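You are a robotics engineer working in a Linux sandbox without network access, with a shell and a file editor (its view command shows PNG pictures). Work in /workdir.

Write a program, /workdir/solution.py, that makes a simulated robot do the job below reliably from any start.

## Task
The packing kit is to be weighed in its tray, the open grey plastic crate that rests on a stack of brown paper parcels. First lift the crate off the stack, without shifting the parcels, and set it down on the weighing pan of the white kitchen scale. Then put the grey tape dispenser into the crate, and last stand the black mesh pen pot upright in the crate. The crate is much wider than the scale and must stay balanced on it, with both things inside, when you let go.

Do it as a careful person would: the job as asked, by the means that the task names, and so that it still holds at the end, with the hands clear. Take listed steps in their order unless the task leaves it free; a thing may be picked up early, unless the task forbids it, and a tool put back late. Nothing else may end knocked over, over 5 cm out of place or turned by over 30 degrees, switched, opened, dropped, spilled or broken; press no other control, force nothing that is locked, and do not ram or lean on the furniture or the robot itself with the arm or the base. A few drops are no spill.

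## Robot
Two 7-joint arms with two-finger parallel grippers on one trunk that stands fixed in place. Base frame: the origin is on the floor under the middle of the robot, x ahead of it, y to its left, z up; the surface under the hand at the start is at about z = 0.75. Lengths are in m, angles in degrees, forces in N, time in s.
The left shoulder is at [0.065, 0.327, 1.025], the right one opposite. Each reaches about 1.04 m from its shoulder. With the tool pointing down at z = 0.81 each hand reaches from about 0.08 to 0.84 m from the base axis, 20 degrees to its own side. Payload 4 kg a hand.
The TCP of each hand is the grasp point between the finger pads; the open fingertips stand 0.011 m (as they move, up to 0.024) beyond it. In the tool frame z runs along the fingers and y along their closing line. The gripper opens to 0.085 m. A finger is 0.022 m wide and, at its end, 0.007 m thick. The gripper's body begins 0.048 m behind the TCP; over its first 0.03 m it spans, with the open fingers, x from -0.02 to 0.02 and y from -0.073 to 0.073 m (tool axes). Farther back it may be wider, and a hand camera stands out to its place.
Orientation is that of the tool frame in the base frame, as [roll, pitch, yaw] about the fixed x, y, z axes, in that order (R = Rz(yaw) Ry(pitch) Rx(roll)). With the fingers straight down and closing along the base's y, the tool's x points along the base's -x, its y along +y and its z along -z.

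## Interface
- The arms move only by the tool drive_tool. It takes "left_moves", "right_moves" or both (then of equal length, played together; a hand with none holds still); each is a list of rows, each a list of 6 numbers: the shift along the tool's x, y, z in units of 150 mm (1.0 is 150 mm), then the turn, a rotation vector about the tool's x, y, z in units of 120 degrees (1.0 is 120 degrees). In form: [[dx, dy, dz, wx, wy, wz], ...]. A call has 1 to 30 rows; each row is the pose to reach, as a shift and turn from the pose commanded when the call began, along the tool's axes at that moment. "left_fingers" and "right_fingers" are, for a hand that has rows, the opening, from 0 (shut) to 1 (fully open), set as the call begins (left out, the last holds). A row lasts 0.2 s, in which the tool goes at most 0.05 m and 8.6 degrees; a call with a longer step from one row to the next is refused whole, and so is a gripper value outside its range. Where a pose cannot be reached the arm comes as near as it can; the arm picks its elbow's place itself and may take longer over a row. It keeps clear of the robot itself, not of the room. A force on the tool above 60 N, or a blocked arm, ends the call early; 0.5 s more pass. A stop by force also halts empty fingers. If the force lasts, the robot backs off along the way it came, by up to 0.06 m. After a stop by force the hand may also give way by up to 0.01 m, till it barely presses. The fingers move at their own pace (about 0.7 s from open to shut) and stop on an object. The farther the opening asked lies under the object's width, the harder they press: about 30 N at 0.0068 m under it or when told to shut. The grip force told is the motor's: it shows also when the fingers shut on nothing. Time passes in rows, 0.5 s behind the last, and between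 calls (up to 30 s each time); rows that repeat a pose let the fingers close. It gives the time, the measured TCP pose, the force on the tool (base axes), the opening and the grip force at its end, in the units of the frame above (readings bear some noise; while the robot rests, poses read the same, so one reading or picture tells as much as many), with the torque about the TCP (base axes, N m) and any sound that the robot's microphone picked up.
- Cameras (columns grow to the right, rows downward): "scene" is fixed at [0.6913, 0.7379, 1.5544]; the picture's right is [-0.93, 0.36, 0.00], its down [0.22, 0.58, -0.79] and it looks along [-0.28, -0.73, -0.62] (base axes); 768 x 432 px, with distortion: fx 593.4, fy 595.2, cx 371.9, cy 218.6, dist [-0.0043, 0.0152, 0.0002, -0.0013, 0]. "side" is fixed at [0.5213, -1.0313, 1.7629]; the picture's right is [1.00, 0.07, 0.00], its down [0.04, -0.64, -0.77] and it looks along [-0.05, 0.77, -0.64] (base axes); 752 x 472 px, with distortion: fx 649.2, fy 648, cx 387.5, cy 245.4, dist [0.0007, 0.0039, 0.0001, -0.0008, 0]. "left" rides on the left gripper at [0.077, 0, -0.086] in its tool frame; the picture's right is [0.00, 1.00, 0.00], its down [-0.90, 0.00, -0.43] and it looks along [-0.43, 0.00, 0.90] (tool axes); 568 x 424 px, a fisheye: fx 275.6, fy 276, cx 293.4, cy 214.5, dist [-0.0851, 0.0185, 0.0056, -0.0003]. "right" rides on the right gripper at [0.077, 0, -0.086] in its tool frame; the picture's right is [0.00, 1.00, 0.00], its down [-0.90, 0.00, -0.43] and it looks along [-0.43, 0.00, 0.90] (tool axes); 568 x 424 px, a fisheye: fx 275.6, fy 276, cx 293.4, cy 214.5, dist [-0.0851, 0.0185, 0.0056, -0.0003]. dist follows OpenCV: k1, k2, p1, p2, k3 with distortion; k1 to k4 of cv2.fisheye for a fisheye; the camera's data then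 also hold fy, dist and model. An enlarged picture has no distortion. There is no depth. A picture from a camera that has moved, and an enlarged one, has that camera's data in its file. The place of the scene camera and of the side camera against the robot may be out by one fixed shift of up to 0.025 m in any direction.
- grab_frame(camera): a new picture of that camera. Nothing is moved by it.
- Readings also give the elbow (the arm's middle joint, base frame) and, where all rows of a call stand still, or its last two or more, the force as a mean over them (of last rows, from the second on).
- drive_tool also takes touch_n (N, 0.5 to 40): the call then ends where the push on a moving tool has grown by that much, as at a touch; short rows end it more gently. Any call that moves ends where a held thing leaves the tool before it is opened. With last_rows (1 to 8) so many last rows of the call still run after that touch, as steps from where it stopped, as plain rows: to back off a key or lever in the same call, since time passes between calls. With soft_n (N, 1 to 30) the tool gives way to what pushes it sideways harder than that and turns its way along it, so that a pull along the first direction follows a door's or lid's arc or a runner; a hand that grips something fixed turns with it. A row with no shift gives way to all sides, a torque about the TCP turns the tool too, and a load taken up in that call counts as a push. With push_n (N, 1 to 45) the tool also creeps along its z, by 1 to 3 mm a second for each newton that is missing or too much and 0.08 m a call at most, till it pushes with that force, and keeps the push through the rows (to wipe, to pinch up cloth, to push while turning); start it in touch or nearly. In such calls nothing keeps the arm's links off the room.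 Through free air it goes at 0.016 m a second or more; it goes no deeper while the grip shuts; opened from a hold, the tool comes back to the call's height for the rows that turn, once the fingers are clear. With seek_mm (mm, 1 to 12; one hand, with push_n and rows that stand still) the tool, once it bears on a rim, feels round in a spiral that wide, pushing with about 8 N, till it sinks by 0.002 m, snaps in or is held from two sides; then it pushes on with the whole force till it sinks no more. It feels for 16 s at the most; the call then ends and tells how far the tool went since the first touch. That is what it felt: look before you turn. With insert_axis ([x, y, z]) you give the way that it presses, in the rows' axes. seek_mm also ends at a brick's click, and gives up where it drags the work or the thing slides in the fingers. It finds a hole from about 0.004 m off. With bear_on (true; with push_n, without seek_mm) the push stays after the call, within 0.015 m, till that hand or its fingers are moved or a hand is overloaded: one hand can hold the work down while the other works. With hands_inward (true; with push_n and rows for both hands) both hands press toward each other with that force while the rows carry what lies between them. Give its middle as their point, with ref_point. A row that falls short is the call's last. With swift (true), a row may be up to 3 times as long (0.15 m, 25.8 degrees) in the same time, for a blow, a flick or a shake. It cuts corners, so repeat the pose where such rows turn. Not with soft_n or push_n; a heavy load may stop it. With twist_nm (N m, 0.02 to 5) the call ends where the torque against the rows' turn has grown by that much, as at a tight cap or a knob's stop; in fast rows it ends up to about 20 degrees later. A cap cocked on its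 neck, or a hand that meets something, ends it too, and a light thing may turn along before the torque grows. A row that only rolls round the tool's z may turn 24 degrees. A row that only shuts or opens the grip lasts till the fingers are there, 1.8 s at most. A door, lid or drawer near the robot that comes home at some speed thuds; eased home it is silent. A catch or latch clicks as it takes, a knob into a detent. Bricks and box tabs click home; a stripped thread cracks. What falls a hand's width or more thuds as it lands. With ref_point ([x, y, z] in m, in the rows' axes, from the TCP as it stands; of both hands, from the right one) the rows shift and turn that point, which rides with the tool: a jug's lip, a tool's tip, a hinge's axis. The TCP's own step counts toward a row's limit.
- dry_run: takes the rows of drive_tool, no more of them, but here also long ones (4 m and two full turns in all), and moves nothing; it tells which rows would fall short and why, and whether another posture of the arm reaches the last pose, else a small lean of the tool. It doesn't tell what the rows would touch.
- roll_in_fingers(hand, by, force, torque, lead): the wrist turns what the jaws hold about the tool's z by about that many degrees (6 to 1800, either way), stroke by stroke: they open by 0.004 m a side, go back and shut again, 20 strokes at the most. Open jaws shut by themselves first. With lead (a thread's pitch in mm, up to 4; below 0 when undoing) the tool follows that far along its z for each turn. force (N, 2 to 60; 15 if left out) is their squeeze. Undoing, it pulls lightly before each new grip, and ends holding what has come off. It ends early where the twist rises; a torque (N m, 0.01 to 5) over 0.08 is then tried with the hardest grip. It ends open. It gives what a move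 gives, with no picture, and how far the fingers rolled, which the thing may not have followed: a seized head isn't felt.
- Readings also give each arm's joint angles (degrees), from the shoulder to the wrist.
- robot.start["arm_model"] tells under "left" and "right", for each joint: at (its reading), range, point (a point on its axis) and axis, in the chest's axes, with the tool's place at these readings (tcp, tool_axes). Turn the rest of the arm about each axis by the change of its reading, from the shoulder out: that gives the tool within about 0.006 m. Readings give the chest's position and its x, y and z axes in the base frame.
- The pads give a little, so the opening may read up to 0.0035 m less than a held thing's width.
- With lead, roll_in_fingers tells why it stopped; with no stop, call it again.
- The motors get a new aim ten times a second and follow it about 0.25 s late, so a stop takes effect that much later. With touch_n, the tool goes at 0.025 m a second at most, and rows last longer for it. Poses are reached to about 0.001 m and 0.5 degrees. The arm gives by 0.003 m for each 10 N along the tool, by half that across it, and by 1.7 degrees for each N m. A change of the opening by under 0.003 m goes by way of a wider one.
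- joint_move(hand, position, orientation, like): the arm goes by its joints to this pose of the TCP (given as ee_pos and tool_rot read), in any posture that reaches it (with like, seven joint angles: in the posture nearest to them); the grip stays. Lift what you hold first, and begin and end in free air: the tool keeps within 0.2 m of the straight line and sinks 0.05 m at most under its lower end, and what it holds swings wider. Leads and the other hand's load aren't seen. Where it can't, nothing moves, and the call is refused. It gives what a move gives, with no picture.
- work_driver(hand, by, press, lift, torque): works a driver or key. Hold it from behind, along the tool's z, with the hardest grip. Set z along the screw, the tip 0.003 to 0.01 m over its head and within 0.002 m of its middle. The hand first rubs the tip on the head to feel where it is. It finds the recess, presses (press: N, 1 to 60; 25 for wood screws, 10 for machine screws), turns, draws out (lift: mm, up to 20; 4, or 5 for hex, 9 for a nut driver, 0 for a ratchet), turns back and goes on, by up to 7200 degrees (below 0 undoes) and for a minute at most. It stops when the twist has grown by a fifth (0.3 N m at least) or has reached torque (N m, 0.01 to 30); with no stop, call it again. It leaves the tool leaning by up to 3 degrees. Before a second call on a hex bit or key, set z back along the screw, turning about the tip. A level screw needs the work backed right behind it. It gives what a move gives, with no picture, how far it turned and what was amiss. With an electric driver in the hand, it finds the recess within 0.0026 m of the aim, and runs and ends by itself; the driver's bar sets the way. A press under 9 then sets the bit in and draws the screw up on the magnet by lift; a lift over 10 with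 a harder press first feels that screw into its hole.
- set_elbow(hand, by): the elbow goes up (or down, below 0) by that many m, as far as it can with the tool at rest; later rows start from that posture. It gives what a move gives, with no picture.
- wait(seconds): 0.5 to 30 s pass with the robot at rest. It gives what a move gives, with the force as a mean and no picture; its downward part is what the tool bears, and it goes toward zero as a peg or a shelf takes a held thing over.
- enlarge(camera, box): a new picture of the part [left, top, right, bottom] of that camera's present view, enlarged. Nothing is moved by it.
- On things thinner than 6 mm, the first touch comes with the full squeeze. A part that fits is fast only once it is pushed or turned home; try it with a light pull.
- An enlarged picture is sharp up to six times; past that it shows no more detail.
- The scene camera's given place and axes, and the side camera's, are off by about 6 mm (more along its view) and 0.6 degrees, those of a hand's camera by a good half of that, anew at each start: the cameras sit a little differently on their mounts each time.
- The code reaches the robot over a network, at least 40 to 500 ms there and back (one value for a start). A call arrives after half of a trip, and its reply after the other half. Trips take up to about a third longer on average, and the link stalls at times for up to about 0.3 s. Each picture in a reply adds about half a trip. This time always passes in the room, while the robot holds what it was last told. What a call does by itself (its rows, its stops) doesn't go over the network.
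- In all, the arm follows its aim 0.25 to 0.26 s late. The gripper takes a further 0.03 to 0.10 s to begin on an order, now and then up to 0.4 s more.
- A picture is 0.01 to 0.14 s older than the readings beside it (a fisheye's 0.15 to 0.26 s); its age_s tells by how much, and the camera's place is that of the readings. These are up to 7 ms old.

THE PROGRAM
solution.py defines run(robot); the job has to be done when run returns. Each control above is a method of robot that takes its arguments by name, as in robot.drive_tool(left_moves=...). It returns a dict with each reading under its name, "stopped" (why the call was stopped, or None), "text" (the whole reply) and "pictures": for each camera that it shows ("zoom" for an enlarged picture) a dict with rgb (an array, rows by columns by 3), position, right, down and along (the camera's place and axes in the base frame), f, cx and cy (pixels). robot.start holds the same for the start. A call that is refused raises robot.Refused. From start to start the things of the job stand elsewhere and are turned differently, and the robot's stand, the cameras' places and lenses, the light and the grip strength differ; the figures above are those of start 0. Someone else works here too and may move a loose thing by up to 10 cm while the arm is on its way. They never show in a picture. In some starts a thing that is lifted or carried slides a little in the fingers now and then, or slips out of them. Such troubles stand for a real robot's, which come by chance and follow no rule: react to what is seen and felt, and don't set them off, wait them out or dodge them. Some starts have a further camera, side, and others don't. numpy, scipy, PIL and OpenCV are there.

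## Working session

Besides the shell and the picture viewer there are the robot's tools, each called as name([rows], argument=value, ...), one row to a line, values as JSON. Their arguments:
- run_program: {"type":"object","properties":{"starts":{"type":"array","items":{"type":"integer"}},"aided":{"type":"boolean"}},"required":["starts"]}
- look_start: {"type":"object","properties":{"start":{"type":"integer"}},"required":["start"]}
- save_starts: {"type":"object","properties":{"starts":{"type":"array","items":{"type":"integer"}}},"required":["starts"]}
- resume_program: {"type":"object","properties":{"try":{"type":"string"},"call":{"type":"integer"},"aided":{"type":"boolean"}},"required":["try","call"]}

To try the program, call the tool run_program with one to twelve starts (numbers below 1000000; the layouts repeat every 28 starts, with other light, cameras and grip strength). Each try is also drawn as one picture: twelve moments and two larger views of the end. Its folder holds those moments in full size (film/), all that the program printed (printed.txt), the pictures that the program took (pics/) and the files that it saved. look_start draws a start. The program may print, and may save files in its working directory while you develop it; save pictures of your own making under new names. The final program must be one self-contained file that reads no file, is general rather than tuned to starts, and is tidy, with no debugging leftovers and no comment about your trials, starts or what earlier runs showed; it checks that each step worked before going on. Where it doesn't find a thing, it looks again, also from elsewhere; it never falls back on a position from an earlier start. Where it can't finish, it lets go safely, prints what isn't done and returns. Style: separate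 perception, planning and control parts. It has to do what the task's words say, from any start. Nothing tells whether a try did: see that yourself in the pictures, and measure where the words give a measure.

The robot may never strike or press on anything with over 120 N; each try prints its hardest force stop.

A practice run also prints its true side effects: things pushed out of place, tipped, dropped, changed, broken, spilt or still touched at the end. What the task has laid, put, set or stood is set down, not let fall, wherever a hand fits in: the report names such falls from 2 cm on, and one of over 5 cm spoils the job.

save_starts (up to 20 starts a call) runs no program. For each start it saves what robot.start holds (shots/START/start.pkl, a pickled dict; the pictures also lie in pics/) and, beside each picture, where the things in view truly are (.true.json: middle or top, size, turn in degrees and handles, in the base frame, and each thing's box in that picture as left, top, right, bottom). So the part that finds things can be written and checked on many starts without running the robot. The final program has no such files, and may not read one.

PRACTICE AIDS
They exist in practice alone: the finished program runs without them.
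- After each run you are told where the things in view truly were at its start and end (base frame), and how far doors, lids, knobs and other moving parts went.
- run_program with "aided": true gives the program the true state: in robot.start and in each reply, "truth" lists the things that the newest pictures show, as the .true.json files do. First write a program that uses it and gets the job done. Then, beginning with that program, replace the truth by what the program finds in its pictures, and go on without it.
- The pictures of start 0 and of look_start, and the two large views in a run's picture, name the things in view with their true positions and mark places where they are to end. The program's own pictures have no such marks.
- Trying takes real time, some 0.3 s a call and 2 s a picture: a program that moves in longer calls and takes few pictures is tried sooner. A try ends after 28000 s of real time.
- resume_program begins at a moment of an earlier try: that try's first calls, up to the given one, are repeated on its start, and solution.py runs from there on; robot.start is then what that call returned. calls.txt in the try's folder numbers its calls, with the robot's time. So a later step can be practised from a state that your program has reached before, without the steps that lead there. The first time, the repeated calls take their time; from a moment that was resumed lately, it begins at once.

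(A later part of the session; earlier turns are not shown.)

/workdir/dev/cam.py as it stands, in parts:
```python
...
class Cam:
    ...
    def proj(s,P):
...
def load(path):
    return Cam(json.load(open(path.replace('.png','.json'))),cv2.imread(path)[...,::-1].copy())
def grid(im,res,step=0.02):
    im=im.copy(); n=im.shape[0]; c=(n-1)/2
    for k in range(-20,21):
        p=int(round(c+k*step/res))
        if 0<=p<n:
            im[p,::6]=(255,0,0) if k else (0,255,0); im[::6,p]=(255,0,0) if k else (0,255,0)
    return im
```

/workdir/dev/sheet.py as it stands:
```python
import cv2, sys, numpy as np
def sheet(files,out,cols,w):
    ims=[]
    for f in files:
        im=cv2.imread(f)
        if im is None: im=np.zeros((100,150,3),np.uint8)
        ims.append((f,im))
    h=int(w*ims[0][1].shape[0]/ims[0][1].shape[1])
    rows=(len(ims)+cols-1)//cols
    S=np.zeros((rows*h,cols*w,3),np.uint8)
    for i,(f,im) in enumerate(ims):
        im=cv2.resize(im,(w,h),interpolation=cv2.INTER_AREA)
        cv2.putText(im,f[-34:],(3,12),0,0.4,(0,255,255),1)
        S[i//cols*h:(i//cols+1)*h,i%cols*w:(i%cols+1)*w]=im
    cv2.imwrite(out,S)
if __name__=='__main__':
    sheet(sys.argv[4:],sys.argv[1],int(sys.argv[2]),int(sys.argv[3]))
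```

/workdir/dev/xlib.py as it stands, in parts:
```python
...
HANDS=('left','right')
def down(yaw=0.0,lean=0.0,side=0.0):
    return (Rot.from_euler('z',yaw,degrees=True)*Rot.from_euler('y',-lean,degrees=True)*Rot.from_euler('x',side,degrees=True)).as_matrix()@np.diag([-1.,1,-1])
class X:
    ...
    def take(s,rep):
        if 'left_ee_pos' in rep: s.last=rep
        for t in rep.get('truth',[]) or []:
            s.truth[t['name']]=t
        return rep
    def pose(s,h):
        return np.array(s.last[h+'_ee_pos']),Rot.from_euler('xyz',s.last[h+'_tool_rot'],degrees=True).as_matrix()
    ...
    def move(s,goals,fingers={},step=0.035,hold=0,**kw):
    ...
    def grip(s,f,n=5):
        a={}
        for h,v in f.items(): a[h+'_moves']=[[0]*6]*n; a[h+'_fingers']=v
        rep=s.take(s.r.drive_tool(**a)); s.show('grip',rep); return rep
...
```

View /workdir/dev/s1.png

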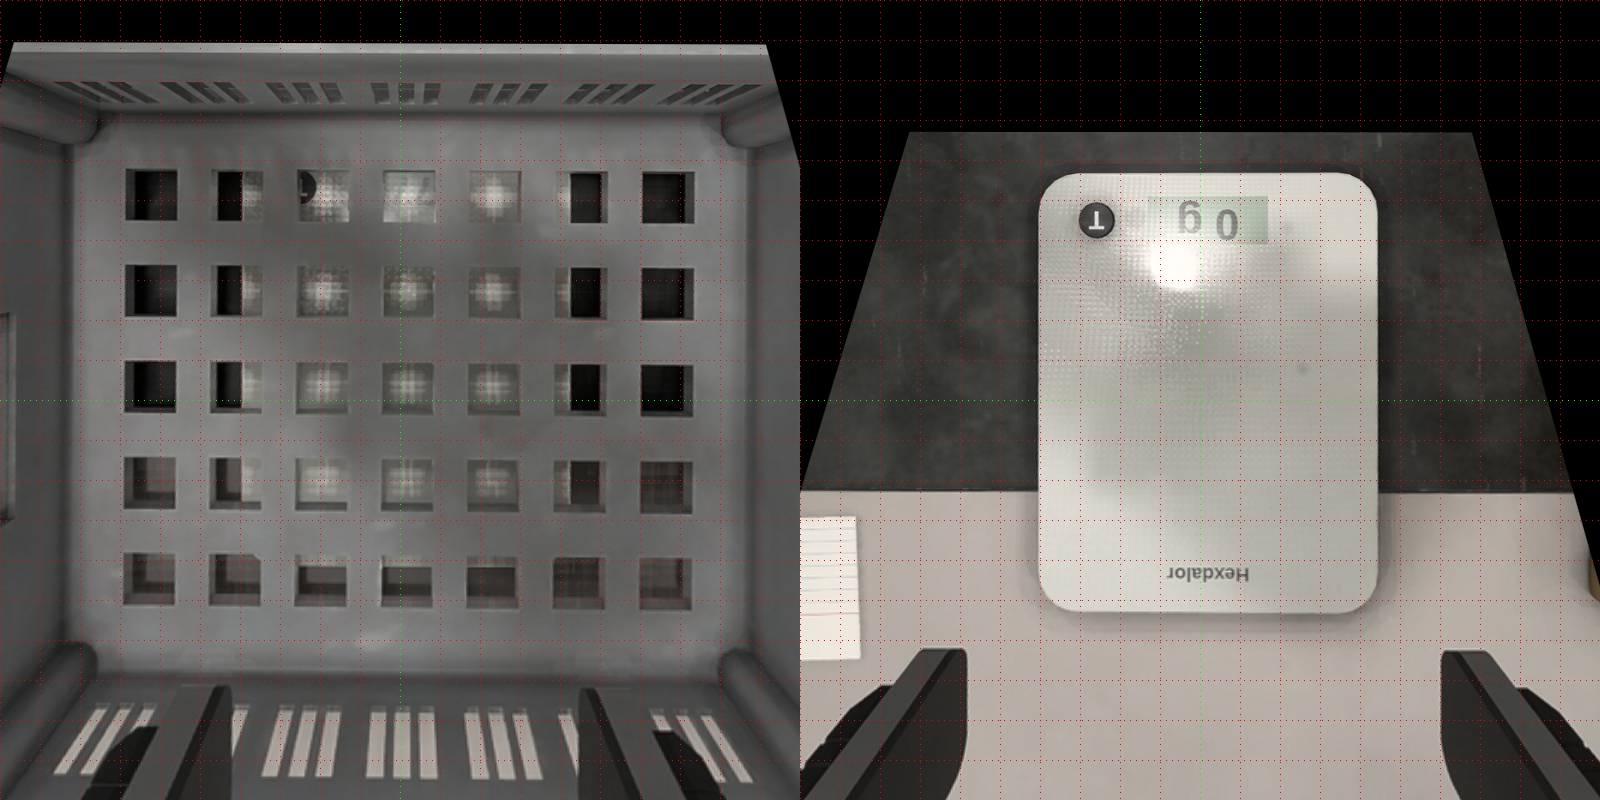

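```bash
cd /workdir; cat dev/xlib.py - > solution.py <<'E'
def run(robot):
    x=X(robot); T=x.truth
    x.show=lambda *a:None
    pan=np.array([0.508,-0.1,0.768])
    def go(dx,dy,z,**k):
        return x.move({'right':([pan[0]+dx,pan[1]+dy-0.175,z],down(0)),'left':([pan[0]+dx,pan[1]+dy+0.175,z],down(0))},**k)
    for dx,dy in [(-0.008,-0.012),(0.04,-0.012),(0.048,-0.005),(0.055,-0.005),(0.062,-0.005)]:
        go(dx,dy,0.885,step=0.02,hold=2)
        go(dx,dy,0.885,step=0.02,hold=2)
        rep=go(dx,dy,0.871,step=0.002,hold=3)
        print(dx,dy,rep['left_contact_force'],rep['right_contact_force'],rep['left_ee_pos'],rep['right_ee_pos'],rep.get('heard'))
        x.take(robot.grab_frame(camera='right'))
        print('  ',T['delivery crate'],T.get('kitchen scale tare button'))
        go(dx,dy,0.885,step=0.005,hold=2)
E
```

```text
(no output)
```

resume_program(try="runs/003_start12", call=14, aided=true)

```text
start 12: the program ran to its end; ended at 61 s after 25 calls; force stops 0; side effects: crate is still touched; picture: runs/004_start12/film.png
truly, at the start (base frame, m): delivery crate middle [0.46, 0.3, 0.92], turned -90.0 degrees; kitchen scale pan top [0.508, -0.1, 0.768], turned -90.0 degrees; tape dispenser middle [0.406, -0.569, 0.786], turned -40.0 degrees; crate top [0.46, 0.3, 0.872], turned -90.0 degrees; pen pot middle [0.825, 0.159, 0.799], turned 75.0 degrees; wrapped pack of box blanks middle [0.46, 0.3, 0.832], turned -90.0 degrees; wrapped pack of box blanks middle [0.46, 0.3, 0.777], turned -90.0 degrees; kitchen scale tare button middle [0.404, -0.155, 0.769], slid to -0.0 (shut 0.0, open 0.002); kitchen scale middle [0.49, -0.1, 0.759], turned -90.0 degrees
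truly, at the end (base frame, m): delivery crate middle [0.568, -0.105, 0.839], turned -91.0 degrees; kitchen scale pan top [0.508, -0.1, 0.768], turned -90.0 degrees; tape dispenser middle [0.406, -0.569, 0.786], turned -40.0 degrees; crate top [0.568, -0.105, 0.791], turned -91.0 degrees; pen pot middle [0.825, 0.159, 0.799], turned 75.0 degrees; order card middle [0.6, -0.35, 0.75], turned -88.0 degrees; rubber stamp middle [0.75, -0.32, 0.789], turned -90.0 degrees; kitchen scale middle [0.49, -0.1, 0.759], turned -90.0 degrees; kitchen scale tare button middle [0.404, -0.155, 0.769], slid to -0.0 (shut 0.0, open 0.002); round sticker middle [0.746, -0.397, 0.751], turned -90.0 degrees; ink pad middle [0.599, -0.505, 0.757], turned -90.0 degrees; wrapped pack of box blanks middle [0.46, 0.3, 0.832], turned -90.0 degrees; round sticker middle [0.746, -0.435, 0.751], turned -90.0 degrees; wrapped pack of box blanks middle [0.46, 0.3, 0.777], turned -90.0 degrees; round sticker middle [0.784, -0.397, 0.751], turned -90.0 degrees; ink pad lid middle [0.671, -0.505, 0.752], turned to 180.0 degrees (shut 0.0, open 180.0)
truly, parts that move: kitchen scale tare button slides from 0 (shut) to 2 (open) mm: -0 at the start, -0 to 2 on the way, -0 at the end; desk fan vanes turns from 0 (shut) to 180 (open) degrees: -0 at the start, -0 to -0 on the way, -0 at the end; top green box blank left dust flap turns from 90 (shut) to 0 (open) degrees: 0 at the start, 0 to 0 on the way, 0 at the end; top green box blank left back hook flap turns from 90 (shut) to 0 (open) degrees: -0 at the start, -0 to -0 on the way, -0 at the end; top green box blank lid turns from 90 (shut) to 0 (open) degrees: 0 at the start, 0 to 0 on the way, 0 at the end; top green box blank tuck flap turns from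 90 (shut) to 0 (open) degrees: -0.1 at the start, -0.1 to -0.1 on the way, -0.1 at the end; ink pad lid turns from 0 (shut) to 180 (open) degrees: 180 at the start, 180 to 180 on the way, 180 at the end; desk fan speed dial turns from 0 (shut) to 120 (open) degrees: 0 at the start, 0 to 0 on the way, 0 at the end
-2.1, -0.2] [2.2, 1.7, -1.1] [0.5, 0.0633, 0.8724] [0.5001, -0.2867, 0.8727] click
   {'name': 'delivery crate', 'centre': [0.499, -0.112, 0.828], 'size': [0.36, 0.3, 0.12], 'yaw': -90.0, 'tilt': 0, 'foot_top_z': [0.768, 0.889], 'handles': [[0.501, 0.063, 0.873], [0.498, -0.287, 0.873]]} {'name': 'kitchen scale tare button', 'centre': [0.404, -0.155, 0.767], 'handles': [[0.404, -0.155, 0.768]], 'moves': 'slides', 'axis': [0.0, 0.0, -1.0], 'now': 0.002, 'shut_open': [0.0, 0.002]}
0.04 -0.012 [-2.2, -2.6, -2.3] [2.4, 3.4, -1.2] [0.5479, 0.0628, 0.8727] [0.5471, -0.2874, 0.8724] click
   {'name': 'delivery crate', 'centre': [0.546, -0.112, 0.828], 'size': [0.36, 0.3, 0.12], 'yaw': -91.0, 'tilt': 0, 'foot_top_z': [0.768, 0.889], 'handles': [[0.549, 0.063, 0.873], [0.545, -0.287, 0.873]]} {'name': 'kitchen scale tare button', 'centre': [0.404, -0.155, 0.767], 'handles': [[0.404, -0.155, 0.769]], 'moves': 'slides', 'axis': [0.0, 0.0, -1.0], 'now': 0.0017, 'shut_open': [0.0, 0.002]}
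0.048 -0.005 [-1.5, -2.2, -1.1] [2.6, 1.7, 1.7] [0.5566, 0.0691, 0.8724] [0.5567, -0.2807, 0.8727] click
   {'name': 'delivery crate', 'centre': [0.556, -0.106, 0.828], 'size': [0.36, 0.3, 0.12], 'yaw': -90.0, 'tilt': 0, 'foot_top_z': [0.767, 0.889], 'handles': [[0.557, 0.069, 0.873], [0.554, -0.281, 0.873]]} {'name': 'kitchen scale tare button', 'centre': [0.404, -0.155, 0.768], 'handles': [[0.404, -0.155, 0.769]], 'moves': 'slides', 'axis': [0.0, 0.0, -1.0], 'now': 0.0014, 'shut_open': [0.0, 0.002]}
0.055 -0.005 [-2.9, -2.3, -2.7] [1.6, 4.2, -1.6] [0.563, 0.0704, 0.8727] [0.5631, -0.2796, 0.8722] None
   {'name': 'delivery crate', 'centre': [0.562, -0.105, 0.828], 'size': [0.36, 0.3, 0.12], 'yaw': -90.0, 'tilt': 0, 'foot_top_z': [0.768, 0.888], 'handles': [[0.564, 0.07, 0.873], [0.561, -0.28, 0.873]]} {'name': 'kitchen scale tare button', 'centre': [0.404, -0.155, 0.769], 'handles': [[0.404, -0.155, 0.771]], 'moves': 'slides', 'axis': [0.0, 0.0, -1.0], 'now': -0.0, 'shut_open': [0.0, 0.002]}
0.062 -0.005 [-2.1, -3.1, -1.7] [1.4, 2.0, 0.5] [0.5704, 0.0702, 0.8722] [0.571, -0.2798, 0.8722] None
   {'name': 'delivery crate', 'centre': [0.57, -0.105, 0.828], 'size': [0.36, 0.3, 0.12], 'yaw': -90.0, 'tilt': 0, 'foot_top_z': [0.768, 0.888], 'handles': [[0.571, 0.07, 0.873], [0.569, -0.28, 0.873]]} {'name': 'kitchen scale tare button', 'centre': [0.404, -0.155, 0.769], 'handles': [[0.404, -0.155, 0.771]], 'moves': 'slides', 'axis': [0.0, 0.0, -1.0], 'now': -0.0, 'shut_open': [0.0, 0.002]}
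```

```bash
cd /workdir; cat dev/xlib.py - > solution.py <<'E'
def look(x,robot,h,P,ang=0.35):
    x.grip({h:x.last[h+'_width']/0.085 if x.last[h+'_width']<0.084 else 1},n=1) if False else None
    p,R=x.pose(h)
    c=p+R@np.array([0.077,0,-0.086]); A=np.array([[0,1,0],[-0.9026,0,-0.4305],[-0.4305,0,0.9026]])@R.T
    q=A@(np.array(P)-c); r=np.hypot(q[0],q[1]); th=np.arctan2(r,q[2]); td=th*(1-0.085*th*th)
    u=293+275*td*q[0]/r; v=214+275*td*q[1]/r; s=275*ang
    box=[int(max(0,u-s)),int(max(0,v-s)),int(min(567,u+s)),int(min(423,v+s))]
    rep=x.take(robot.enlarge(camera=h,box=box)); print('zoom',h,box,rep.get('taken'))
def run(robot):
    x=X(robot); T=x.truth
    tape=np.array(T['tape dispenser']['centre']); ty=T['tape dispenser']['yaw']
    pot=np.array(T['pen pot']['centre']); cr=np.array(T['delivery crate']['centre']); pan=np.array(T['kitchen scale pan']['top'])
    print(tape,ty,pot)
    a=np.radians(ty); ax=np.array([np.cos(a),np.sin(a),0]); ay=np.array([-np.sin(a),np.cos(a),0])
    # start 12: tape yaw -40
    x.move({'right':(tape+[0,0,0.2]+0.077*ax,down(ty))},hold=2); look(x,robot,'right',tape)
    x.move({'right':(tape+[0,0,0.13]-0.1*ax,down(ty,20))},hold=2); look(x,robot,'right',tape)
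    x.move({'right':(tape+[0,0,0.13]+0.12*ay,down(ty-90,10))},hold=2); look(x,robot,'right',tape)
    x.move({'right':(tape+[0,0,0.04]+0.13*ay,down(ty-90,35))},hold=2); look(x,robot,'right',tape)
    x.move({'right':(tape+[0,0,0.15]+0.12*ay,down(ty-90,0))},hold=2)
    x.move({'right':(tape+[0,0,0.13]+0.1*ax,down(ty-180,0))},hold=2); look(x,robot,'right',tape)
    x.move({'right':(tape+[0,0,0.08],down(ty))},hold=2); x.take(robot.grab_frame(camera='right'))
    g=np.r_[tape[:2],0.777]
    x.move({'right':(g,down(ty))},step=0.005,touch_n=5)
    x.grip({'right':0}); x.take(robot.grab_frame(camera='right')); print(T['tape dispenser'])
    x.move({'right':(g+[0,0,0.03],down(ty))},step=0.01,hold=5); x.take(robot.grab_frame(camera='right')); print(T['tape dispenser'])
    x.move({'right':([0.45,-0.25,0.95],down(0))},hold=5); x.take(robot.grab_frame(camera='right')); print(T['tape dispenser'])
    x.move({'left':([0.45,0.1,1.08],down(-40,0))},hold=2)
    look(x,robot,'left',[0.45,-0.25,1.0],0.5)
    x.take(robot.grab_frame(camera='side')); x.take(robot.grab_frame(camera='scene'))
    x.move({'left':([pot[0]-0.05,pot[1]+0.04,1.06],down(0,30))},hold=2)
    x.move({'left':([pot[0]-0.03,pot[1]+0.04,0.89],down(0,30))},hold=2,fingers={'left':0.45}); x.take(robot.grab_frame(camera='left'))
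    x.move({'left':([pot[0],pot[1]+0.039,0.838],down(0,30))},step=0.005,touch_n=3)
    x.grip({'left':0}); x.take(robot.grab_frame(camera='left')); print(T['pen pot'])
    x.move({'left':([pot[0],pot[1]+0.039,0.87],down(0,30))},step=0.01,hold=5); x.take(robot.grab_frame(camera='left')); print(T['pen pot'])
    x.move({'left':([pot[0]-0.1,pot[1],1.0],down(0,30))},hold=5); x.take(robot.grab_frame(camera='left')); print(T['pen pot'])
E
```

```text
(no output)
```

run_program(starts=[12], aided=true)

```text
start 12: the program ran to its end; ended at 58 s after 34 calls; force stops 0; side effects: tape dispenser is still touched; pen pot is still touched; picture: runs/005_start12/film.png
truly, at the start (base frame, m): delivery crate middle [0.46, 0.3, 0.92], turned -90.0 degrees; kitchen scale pan top [0.508, -0.1, 0.768], turned -90.0 degrees; tape dispenser middle [0.406, -0.569, 0.786], turned -40.0 degrees; crate top [0.46, 0.3, 0.872], turned -90.0 degrees; pen pot middle [0.825, 0.159, 0.799], turned 75.0 degrees; wrapped pack of box blanks middle [0.46, 0.3, 0.832], turned -90.0 degrees; wrapped pack of box blanks middle [0.46, 0.3, 0.777], turned -90.0 degrees; kitchen scale tare button middle [0.404, -0.155, 0.769], slid to -0.0 (shut 0.0, open 0.002); kitchen scale middle [0.49, -0.1, 0.759], turned -90.0 degrees
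truly, at the end (base frame, m): delivery crate middle [0.46, 0.3, 0.92], turned -90.0 degrees; kitchen scale pan top [0.508, -0.1, 0.768], turned -90.0 degrees; tape dispenser middle [0.452, -0.249, 0.959], turned 0.0 degrees; crate top [0.46, 0.3, 0.872], turned -90.0 degrees; pen pot middle [0.727, 0.125, 0.96], turned 75.0 degrees; kitchen scale tare button middle [0.404, -0.155, 0.769], slid to -0.0 (shut 0.0, open 0.002); kitchen scale middle [0.49, -0.1, 0.759], turned -90.0 degrees; top green box blank left dust flap middle [0.72, 0.275, 0.758], turned to 0.0 degrees (shut 90.0, open 0.0); order card middle [0.6, -0.35, 0.75], turned -88.0 degrees; top green box blank left back hook flap middle [0.808, 0.262, 0.758], turned to -0.0 degrees (shut 90.0, open 0.0); desk fan vanes middle [0.843, -0.09, 1.015], turned to -0.0 degrees (shut 0.0, open 180.0); green box blank left back hook flap middle [0.807, 0.27, 0.756], turned to -0.0 degrees (shut 90.0, open 0.0); green box blank left back hook flap middle [0.805, 0.269, 0.754], turned to -0.0 degrees (shut 90.0, open 0.0); green box blank left back hook flap middle [0.805, 0.284, 0.752], turned to -0.0 degrees (shut 90.0, open 0.0); top green box blank lid middle [0.718, 0.364, 0.758], turned to 0.0 degrees (shut 90.0, open 0.0); top green box blank left side wall middle [0.908, 0.266, 0.758], turned to 0.0 degrees (shut 90.0, open 0.0)
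truly, parts that move: kitchen scale tare button slides from 0 (shut) to 2 (open) mm: -0 at the start, -0 to -0 on the way, -0 at the end; ink pad lid turns from 0 (shut) to 180 (open) degrees: 180 at the start, 180 to 180 on the way, 180 at the end; desk fan vanes turns from 0 (shut) to 180 (open) degrees: -0 at the start, -0 to -0 on the way, -0 at the end; top green box blank left back hook flap turns from 90 (shut) to 0 (open) degrees: -0 at the start, -0 to -0 on the way, -0 at the end; green box blank left back hook flap turns from 90 (shut) to 0 (open) degrees: -0 at the start, -0 to -0 on the way, -0 at the end; top green box blank left dust flap turns from 90 (shut) to 0 (open) degrees: 0 at the start, 0 to 0 on the way, 0 at the end; top green box blank left side wall turns from 90 (shut) to 0 (open) degrees: 0 at the start, 0 to 0 on the way, 0 at the end; top green box blank back wall turns from 90 (shut) to 0 (open) degrees: -0 at the start, -0 to -0 on the way, -0 at the end
, 102.2, 15.9, 60.5, 152.7]
zoom left [0, 210, 250, 423] None
move t 45.2 None []
    left [0.7737, 0.1998, 1.0604] [179.6, 30.0, 179.5] F [0.0, 0.0, 0.4] T [0.01, -0.01, 0.01] w 0.0851 0.0 J [-6.1, 45.6, -48.3, 55.2, 49.1, 65.4, 145.1]
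    right [0.4508, -0.2485, 0.95] [-179.8, -0.2, -179.7] F [-0.2, 0.6, -6.6] T [-0.01, -0.03, 0.0] w 0.0579 40.4 J [-15.7, 22.8, -37.4, 102.2, 15.9, 60.5, 152.7]
move t 47.3 None []
    left [0.7985, 0.1984, 0.8881] [-179.9, 30.0, -179.9] F [0.5, -0.4, 0.6] T [-0.02, 0.03, -0.02] w 0.0385 0.0 J [-5.1, 55.5, -39.5, 66.9, 57.0, 45.5, 133.4]
    right [0.4508, -0.2485, 0.95] [-179.8, -0.2, -179.7] F [0.4, -0.5, -5.4] T [0.0, -0.01, 0.0] w 0.0579 40.4 J [-15.7, 22.8, -37.4, 102.2, 15.9, 60.5, 152.7]
move t 50.6 None []
    left [0.8223, 0.1973, 0.84] [-179.9, 29.9, -179.9] F [0.1, -0.2, -0.5] T [-0.01, 0.03, 0.01] w 0.0385 0.1 J [-3.8, 61.7, -38.7, 62.4, 59.9, 43.7, 133.2]
    right [0.4508, -0.2485, 0.95] [-179.8, -0.2, -179.7] F [-0.4, -0.5, -5.7] T [0.0, -0.01, -0.01] w 0.0579 40.4 J [-15.7, 22.8, -37.4, 102.2, 15.9, 60.5, 152.7]
grip t 52.7 None []
    left [0.8224, 0.1977, 0.8404] [179.9, 29.9, -180.0] F [0.6, 1.7, 1.4] T [0.1, 0.03, 0.0] w 0.0076 40.9 J [-3.8, 61.7, -38.6, 62.4, 60.0, 43.8, 133.1]
    right [0.4508, -0.2485, 0.95] [-179.8, -0.2, -179.7] F [0.6, -0.2, -6.1] T [0.02, 0.02, -0.02] w 0.0579 40.8 J [-15.7, 22.8, -37.4, 102.2, 15.9, 60.5, 152.7]
{'name': 'pen pot', 'centre': [0.825, 0.162, 0.799], 'size': [0.08, 0.08, 0.098], 'yaw': 75.0, 'tilt': 1, 'foot_top_z': [0.75, 0.849]}
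move t 55.2 None []
    left [0.8252, 0.1985, 0.869] [-179.9, 29.9, -179.9] F [0.2, 0.1, -0.7] T [0.09, -0.01, -0.01] w 0.0076 41.3 J [-4.1, 60.3, -40.3, 60.2, 57.9, 47.0, 136.2]
    right [0.4508, -0.2485, 0.95] [-179.8, -0.2, -179.7] F [-0.1, 0.3, -5.8] T [0.01, -0.01, 0.02] w 0.0579 40.3 J [-15.7, 22.8, -37.4, 102.2, 15.9, 60.5, 152.7]
{'name': 'pen pot', 'centre': [0.828, 0.163, 0.828], 'size': [0.08, 0.08, 0.098], 'yaw': 75.0, 'tilt': 1, 'foot_top_z': [0.779, 0.878]}
move t 58.1 None []
    left [0.7245, 0.1602, 1.0008] [-179.9, 29.9, -179.9] F [-1.0, -0.2, -0.6] T [0.07, 0.0, -0.02] w 0.0076 40.9 J [-4.4, 42.0, -44.5, 72.9, 51.6, 54.5, 131.0]
    right [0.4508, -0.2485, 0.95] [-179.8, -0.2, -179.7] F [0.2, 0.4, -6.3] T [0.03, -0.04, 0.02] w 0.0579 40.7 J [-15.7, 22.8, -37.4, 102.2, 15.9, 60.5, 152.7]
{'name': 'pen pot', 'centre': [0.727, 0.125, 0.96], 'size': [0.08, 0.08, 0.098], 'yaw': 75.0, 'tilt': 1, 'foot_top_z': [0.91, 1.01]}
```

```bash
cd /workdir; grep -v "^    left" runs/005_start12/printed.txt | cut -c1-190 | sed -n 1,45p; ls runs/005_start12/pics | grep png | tr '\n' ' '; python3 dev/sheet.py dev/s1.png 3 500 runs/005_start12/pics/*zoom.png
```

```text
[ 0.406 -0.569  0.786] -40.0 [0.825 0.159 0.799]
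move t 4.1 None []
    right [0.4653, -0.6172, 0.986] [-179.8, 0.1, 140.0] F [0.4, -0.9, -0.1] T [0.02, -0.01, -0.01] w 0.0851 0.1 J [-37.9, 28.3, -4.2, 80.4, 2.3, 71.4, 173.5]
zoom right [196, 0, 388, 190] None
move t 6.7 None []
    right [0.3298, -0.5063, 0.9161] [180.0, 19.8, 139.8] F [0.1, 0.3, 0.0] T [0.0, 0.03, -0.01] w 0.0851 0.0 J [-35.9, 1.9, -5.8, 137.3, 9.8, 21.5, 161.4]
zoom right [198, 127, 390, 319] None
move t 10.8 None []
    right [0.4833, -0.4754, 0.9173] [-179.9, 10.0, 50.4] F [0.2, -0.3, -0.4] T [0.01, 0.03, 0.02] w 0.0851 0.1 J [-5.0, 29.3, 12.0, 93.8, 3.7, 61.7, 64.3]
zoom right [197, 169, 389, 362] None
move t 12.9 None []
    right [0.4899, -0.4699, 0.8248] [179.6, 34.7, 49.7] F [0.3, 0.5, 0.0] T [0.03, 0.02, 0.03] w 0.0851 0.1 J [10.8, 50.1, 19.9, 85.9, 13.9, 67.1, 47.0]
zoom right [196, 187, 388, 380] None
move t 15.3 None []
    right [0.4812, -0.478, 0.9386] [-179.8, 0.1, 50.0] F [0.3, -0.2, -0.3] T [-0.03, 0.0, 0.01] w 0.0851 0.1 J [-13.3, 24.7, 8.9, 95.8, -4.2, 60.0, 73.5]
move t 18.9 None []
    right [0.4837, -0.6328, 0.9143] [-180.0, 0.1, -39.9] F [-0.2, -0.6, -0.2] T [0.05, -0.01, -0.03] w 0.0851 0.1 J [-17.2, 37.3, 31.6, 83.2, -20.4, 65.3, 12.2]
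zoom right [197, 184, 390, 377] None
move t 25.5 None []
    right [0.4071, -0.5692, 0.8651] [-180.0, 0.2, 139.7] F [0.7, 0.2, -0.3] T [-0.01, 0.02, 0.02] w 0.0851 0.1 J [-46.6, 29.3, -16.7, 106.4, 11.3, 45.7, 163.7]
move t 30.0 None []
    right [0.4046, -0.5681, 0.7764] [179.9, 0.0, 140.2] F [0.3, 0.2, 0.3] T [0.02, 0.03, 0.02] w 0.0851 0.1 J [-46.0, 39.4, -16.1, 111.0, 19.2, 32.1, 157.3]
grip t 32.1 None []
    right [0.4041, -0.5676, 0.7775] [179.9, 0.1, 140.3] F [-3.7, 1.4, 1.6] T [-0.16, -0.4, 0.02] w 0.0579 41.0 J [-46.0, 39.2, -16.1, 111.2, 19.2, 32.0, 157.2]
{'name': 'tape dispenser', 'centre': [0.405, -0.568, 0.786], 'size': [0.15, 0.058, 0.072], 'yaw': -40.0, 'tilt': 0, 'foot_top_z': [0.75, 0.822]}
move t 34.6 None []
    right [0.4069, -0.5696, 0.8067] [179.9, -0.1, 139.7] F [0.8, 0.0, -6.5] T [0.01, 0.0, -0.03] w 0.0579 40.6 J [-47.4, 36.2, -18.1, 109.3, 17.6, 37.3, 158.2]
{'name': 'tape dispenser', 'centre': [0.408, -0.57, 0.815], 'size': [0.15, 0.058, 0.072], 'yaw': -40.0, 'tilt': 0, 'foot_top_z': [0.779, 0.852]}
move t 38.8 None []
    right [0.4507, -0.2485, 0.9499] [-179.8, -0.2, -179.7] F [0.6, -0.8, -6.1] T [-0.03, 0.04, 0.04] w 0.0579 41.0 J [-15.7, 22.9, -37.4, 102.2, 15.9, 60.5, 152.7]
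{'name': 'tape dispenser', 'centre': [0.452, -0.249, 0.959], 'size': [0.15, 0.058, 0.072], 'yaw': 0.0, 'tilt': 1, 'foot_top_z': [0.922, 0.995]}
move t 41.3 None []
    right [0.4508, -0.2485, 0.95] [-179.8, -0.2, -179.7] F [0.3, 0.1, -6.1] T [0.0, 0.02, 0.0] w 0.0579 40.5 J [-15.7, 22.8, -37.4, 102.2, 15.9, 60.5, 152.7]
zoom left [0, 210, 250, 423] None
move t 45.2 None []
    right [0.4508, -0.2485, 0.95] [-179.8, -0.2, -179.7] F [-0.2, 0.6, -6.6] T [-0.01, -0.03, 0.0] w 0.0579 40.4 J [-15.7, 22.8, -37.4, 102.2, 15.9, 60.5, 152.7]
move t 47.3 None []
    right [0.4508, -0.2485, 0.95] [-179.8, -0.2, -179.7] F [0.4, -0.5, -5.4] T [0.0, -0.01, 0.0] w 0.0579 40.4 J [-15.7, 22.8, -37.4, 102.2, 15.9, 60.5, 152.7]
move t 50.6 None []
    right [0.4508, -0.2485, 0.95] [-179.8, -0.2, -179.7] F [-0.4, -0.5, -5.7] T [0.0, -0.01, -0.01] w 0.0579 40.4 J [-15.7, 22.8, -37.4, 102.2, 15.9, 60.5, 152.7]
grip t 52.7 None []
    right [0.4508, -0.2485, 0.95] [-179.8, -0.2, -179.7] F [0.6, -0.2, -6.1] T [0.02, 0.02, -0.02] w 0.0579 40.8 J [-15.7, 22.8, -37.4, 102.2, 15.9, 60.5, 152.7]
{'name': 'pen pot', 'centre': [0.825, 0.162, 0.799], 'size': [0.08, 0.08, 0.098], 'yaw': 75.0, 'tilt': 1, 'foot_top_z': [0.75, 0.849]}
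move t 55.2 None []
    right [0.4508, -0.2485, 0.95] [-179.8, -0.2, -179.7] F [-0.1, 0.3, -5.8] T [0.01, -0.01, 0.02] w 0.0579 40.3 J [-15.7, 22.8, -37.4, 102.2, 15.9, 60.5, 152.7]
000_left.png 000_right.png 000_scene.png 000_side.png 002_zoom.png 005_zoom.png 007_zoom.png 010_zoom.png 014_zoom.png 017_right.png 021_right.png 023_right.png 026_right.png 028_zoom.png 029_side.png 030_scene.png 034_left.png 038_left.png 040_left.png 043_left.png 
```

View /workdir/dev/s1.png

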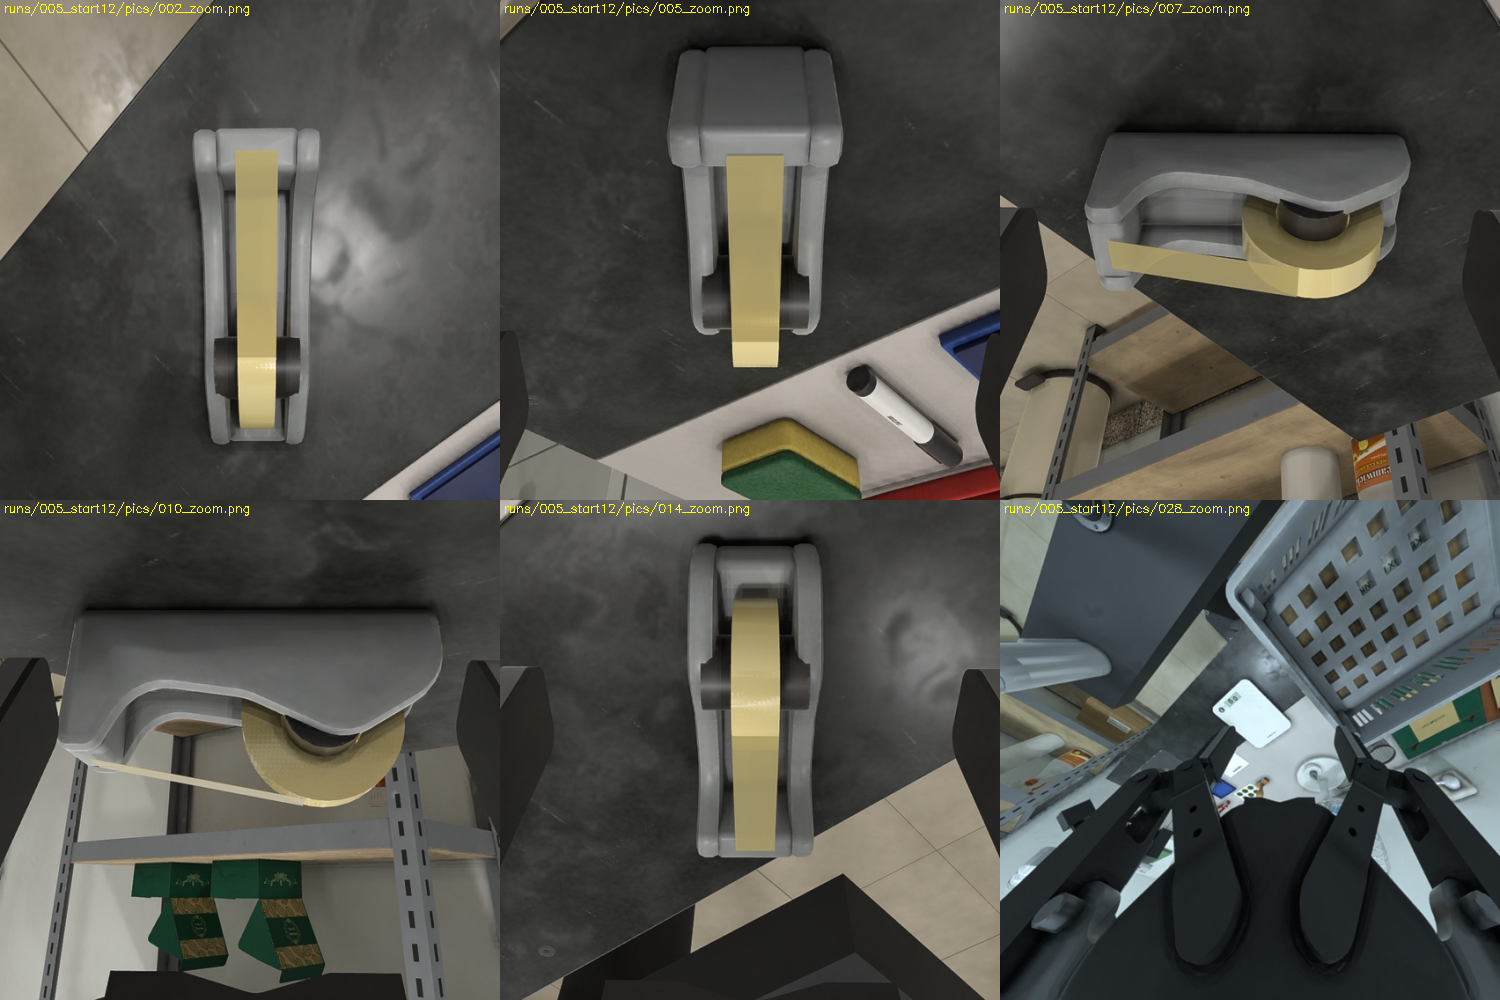

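```bash
cd /workdir; python3 - <<'E'
import sys; sys.path.insert(0,'/workdir/dev')
from cam import *
P='/workdir/runs/005_start12/pics/'
c=np.array([0.406,-0.569,0.75]); a=np.radians(-40); ax=np.array([np.cos(a),np.sin(a),0]); ay=np.array([-np.sin(a),np.cos(a),0]); az=np.array([0,0,1.])
def plane(cam,o,u,v,res=0.0004,half=0.1):
    n=int(2*half/res); t=(np.arange(n)-(n-1)/2)*res
    Pp=o+t[None,:,None]*u+t[:,None,None]*v; uv=cam.proj(Pp).astype(np.float32)
    im=cv2.remap(cam.rgb,uv[...,0],uv[...,1],cv2.INTER_LINEAR)
    im=(255*(im/255.)**0.7).astype(np.uint8)
    return grid(im,res,0.01)
s=load(P+'010_zoom.png'); t=load(P+'002_zoom.png')
ims=[plane(s,c+0.029*ay,ax,-az)[:330],plane(s,c+0.0095*ay,ax,-az)[:330],plane(t,c+0.045*az,ax,-ay)[85:415]]
P3='/workdir/runs/003_start12/pics/'
p=load(P3+'006_zoom.png')
ex,ey=np.eye(3)[:2]
ims2=[plane(p,np.array([0.825,0.159,0.848]),ey,ex)[85:415],plane(p,np.array([0.825,0.159,0.75]),ey,ex)[85:415],plane(load(P3+'027_zoom.png'),np.array([0.608,-0.229,0.888]),ey,ex)[170:]]
cv2.imwrite('/workdir/dev/s1.png',np.vstack([np.hstack(ims),np.hstack(ims2)])[...,::-1])
E
python3 dev/sheet.py dev/s2.png 3 520 runs/005_start12/pics/{029_side,030_scene,017_right,023_right,034_left,040_left}.png
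```

```text
(no output)
```

View /workdir/dev/s1.png

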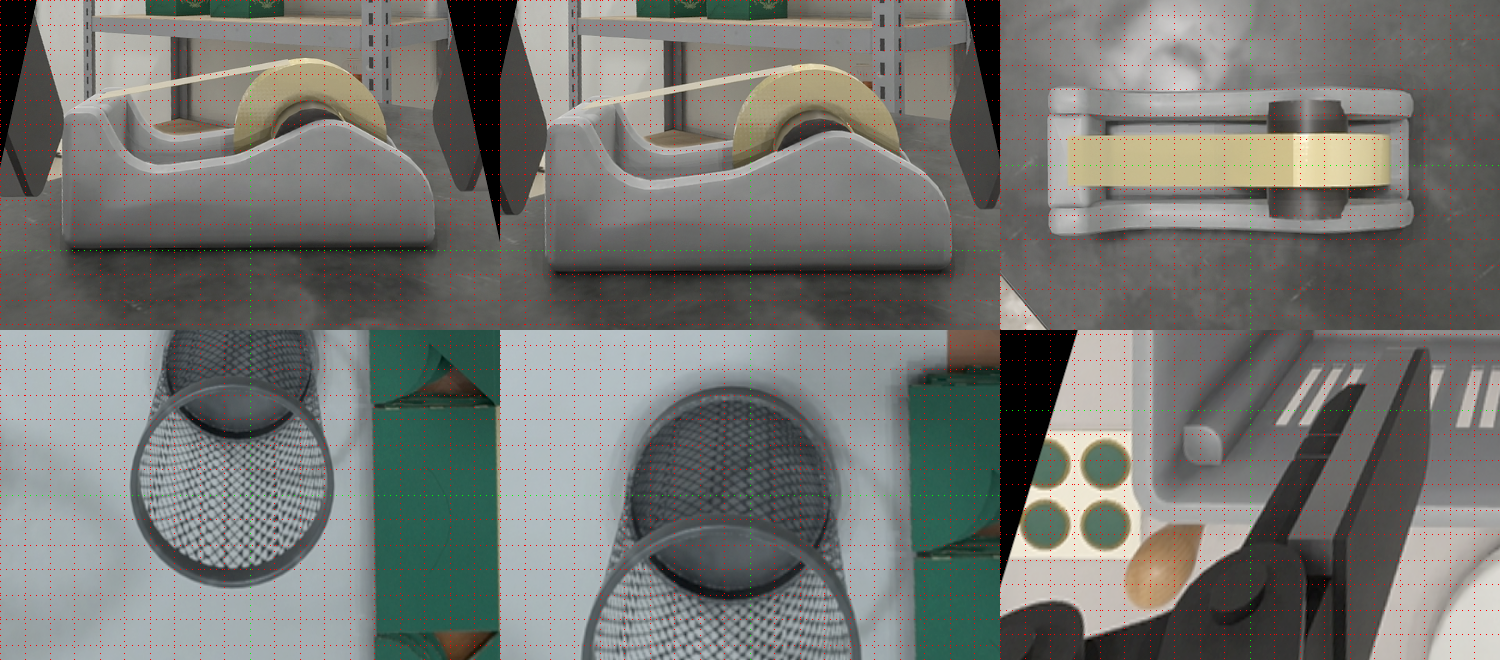

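View /workdir/dev/s2.png

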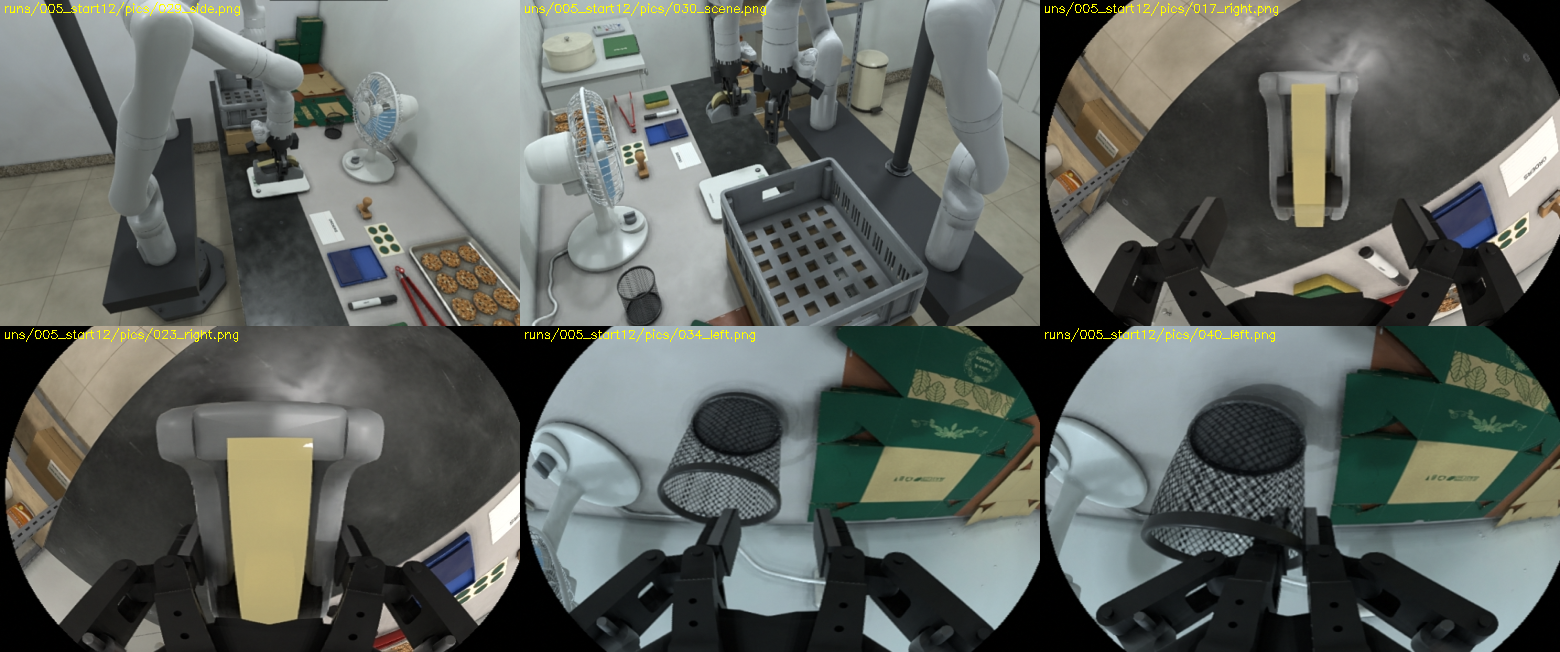

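```bash
cd /workdir; cat dev/xlib.py - > solution.py <<'E'
NAMES=['delivery crate','kitchen scale','tape dispenser','pen pot']
def run(robot):
    x=X(robot); T=x.truth
    def show(tag,rep):
        if rep['stopped'] and 'as much as was asked' not in rep['stopped'] or rep.get('heard'): print('  !!',rep['time_s'],rep['stopped'],rep.get('heard'),[ (rep[h+'_ee_pos'],rep[h+'_width']) for h in HANDS])
    x.show=show
    seen={n:None for n in NAMES}
    def see(h,tag):
        x.take(robot.grab_frame(camera=h)); out=[]
        for n in NAMES:
            if n in T:
                v=(T[n]['centre'],T[n]['yaw'],T[n]['tilt'])
                if v!=seen[n]: out.append((n.split()[-1],v)); seen[n]=v
        print(tag,x.last['time_s'],x.last[h+'_ee_pos'],x.last[h+'_width'],x.last[h+'_grip_force'],x.last[h+'_contact_force'][2],out)
    C=lambda n:np.array(T[n]['centre'])
    see('right','start')
    def both(c,yaw,z,**k):
        a=np.radians(yaw); u=np.array([-np.sin(a),np.cos(a),0])*0.175; c=np.r_[c[:2],z]
        return x.move({'left':(c+u,down(yaw)),'right':(c-u,down(yaw))},hold=2,**k)
    cy=lambda:(T['delivery crate']['yaw']+180)%180-90
    both(C('delivery crate'),cy(),1.1); see('right','high')
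    both(C('delivery crate'),cy(),1.03,fingers={'left':0.45,'right':0.45}); see('right','hover')
    both(C('delivery crate'),cy(),1.03)
    both(C('delivery crate'),cy(),0.974,step=0.005,touch_n=5); see('right','down')
    x.grip({'left':0,'right':0})
    c=C('delivery crate'); both(c,cy(),1.005,step=0.01); see('right','lifted')
    goal=np.array(T['kitchen scale pan']['top'])+[0.052,0,0]
    both((c+goal)/2,5,1.005,step=0.025); see('right','mid')
    both(goal,10,1.005,step=0.025); see('right','over')
    both(goal,10,0.90,step=0.015)
    both(goal,10,0.87,step=0.002,touch_n=3); see('right','set')
    x.grip({'left':0.35,'right':0.35})
    both(goal,10,1.0,step=0.02); see('right','released')
    x.move({'left':([0.4,0.35,1.1],down(0)),'right':([0.4,-0.4,1.0],down(0))},fingers={'right':1})
    for k in range(3):
        see('right','tape far')
        ty=lambda:(T['tape dispenser']['yaw']-0)%180-180
        x.move({'right':(np.r_[C('tape dispenser')[:2],0.98],down(max(ty(),-90)))},hold=1,fingers={'right':1})
        x.move({'right':(np.r_[C('tape dispenser')[:2],0.98],down(ty()))},hold=1); see('right','tape high')
        x.move({'right':(np.r_[C('tape dispenser')[:2],0.85],down(ty()))},hold=2); see('right','tape hover')
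        if T['tape dispenser']['tilt']>20 or C('tape dispenser')[2]>0.8: break
        x.move({'right':(np.r_[C('tape dispenser')[:2],0.85],down(ty()))},hold=2)
        x.move({'right':(np.r_[C('tape dispenser')[:2],0.778],down(ty()))},step=0.005,touch_n=5); see('right','tape down')
        x.grip({'right':0}); p,R=x.pose('right')
        x.move({'right':(np.r_[p[:2],0.95],R)},step=0.02); see('right','tape lifted')
        if x.last['right_width']<0.03: continue
        t=goal+[-0.045,-0.04,0]
        x.move({'right':(np.r_[t[:2],0.95],down(-80))},step=0.025,hold=2); see('right','tape over')
        if x.last['right_width']<0.03: continue
        x.move({'right':(np.r_[t[:2],0.84],down(-80))},step=0.015)
        x.move({'right':(np.r_[t[:2],0.80],down(-80))},step=0.002,touch_n=4); see('right','tape set')
        x.grip({'right':0.9})
        x.move({'right':(np.r_[t[:2],1.0],down(-80))},step=0.025); see('right','tape released')
        break
    p,R=x.pose('right'); x.move({'right':(np.r_[p[:2],1.05],R)})
    x.move({'right':([0.35,-0.42,1.08],down(-60))})
    for k in range(3):
        lean=30 if C('pen pot')[0]>0.72 else 10
        G=lambda dx,z:(np.r_[C('pen pot')[:2]+[dx,0.039],z],down(0,lean))
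        x.move({'left':G(-0.08,1.03)},hold=1,fingers={'left':0.5}); see('left','pot high')
        x.move({'left':G(-0.02,0.89)},hold=2); see('left','pot hover')
        if T['pen pot']['tilt']>20 or C('pen pot')[2]>0.81: break
        x.move({'left':G(-0.02,0.89)},hold=2)
        x.move({'left':G(0,0.838)},step=0.005,touch_n=3); see('left','pot down')
        x.grip({'left':0}); p,R=x.pose('left')
        x.move({'left':(np.r_[p[:2],1.01],R)},step=0.02); see('left','pot lifted')
        if x.last['left_width']<0.0015: continue
        t=goal+[0.04,0.09,0]
        x.move({'left':(np.r_[t[:2],1.01],R)},step=0.025,hold=2); see('left','pot over')
        if x.last['left_width']<0.0015: continue
        x.move({'left':(np.r_[t[:2],0.90],R)},step=0.015)
        x.move({'left':(np.r_[t[:2],0.86],R)},step=0.002,touch_n=2.5); see('left','pot set')
        x.grip({'left':0.35})
        x.move({'left':(np.r_[t[:2]-[0.04,0],1.0],R)},step=0.025); see('left','pot released')
        break
E
```

```text
(no output)
```

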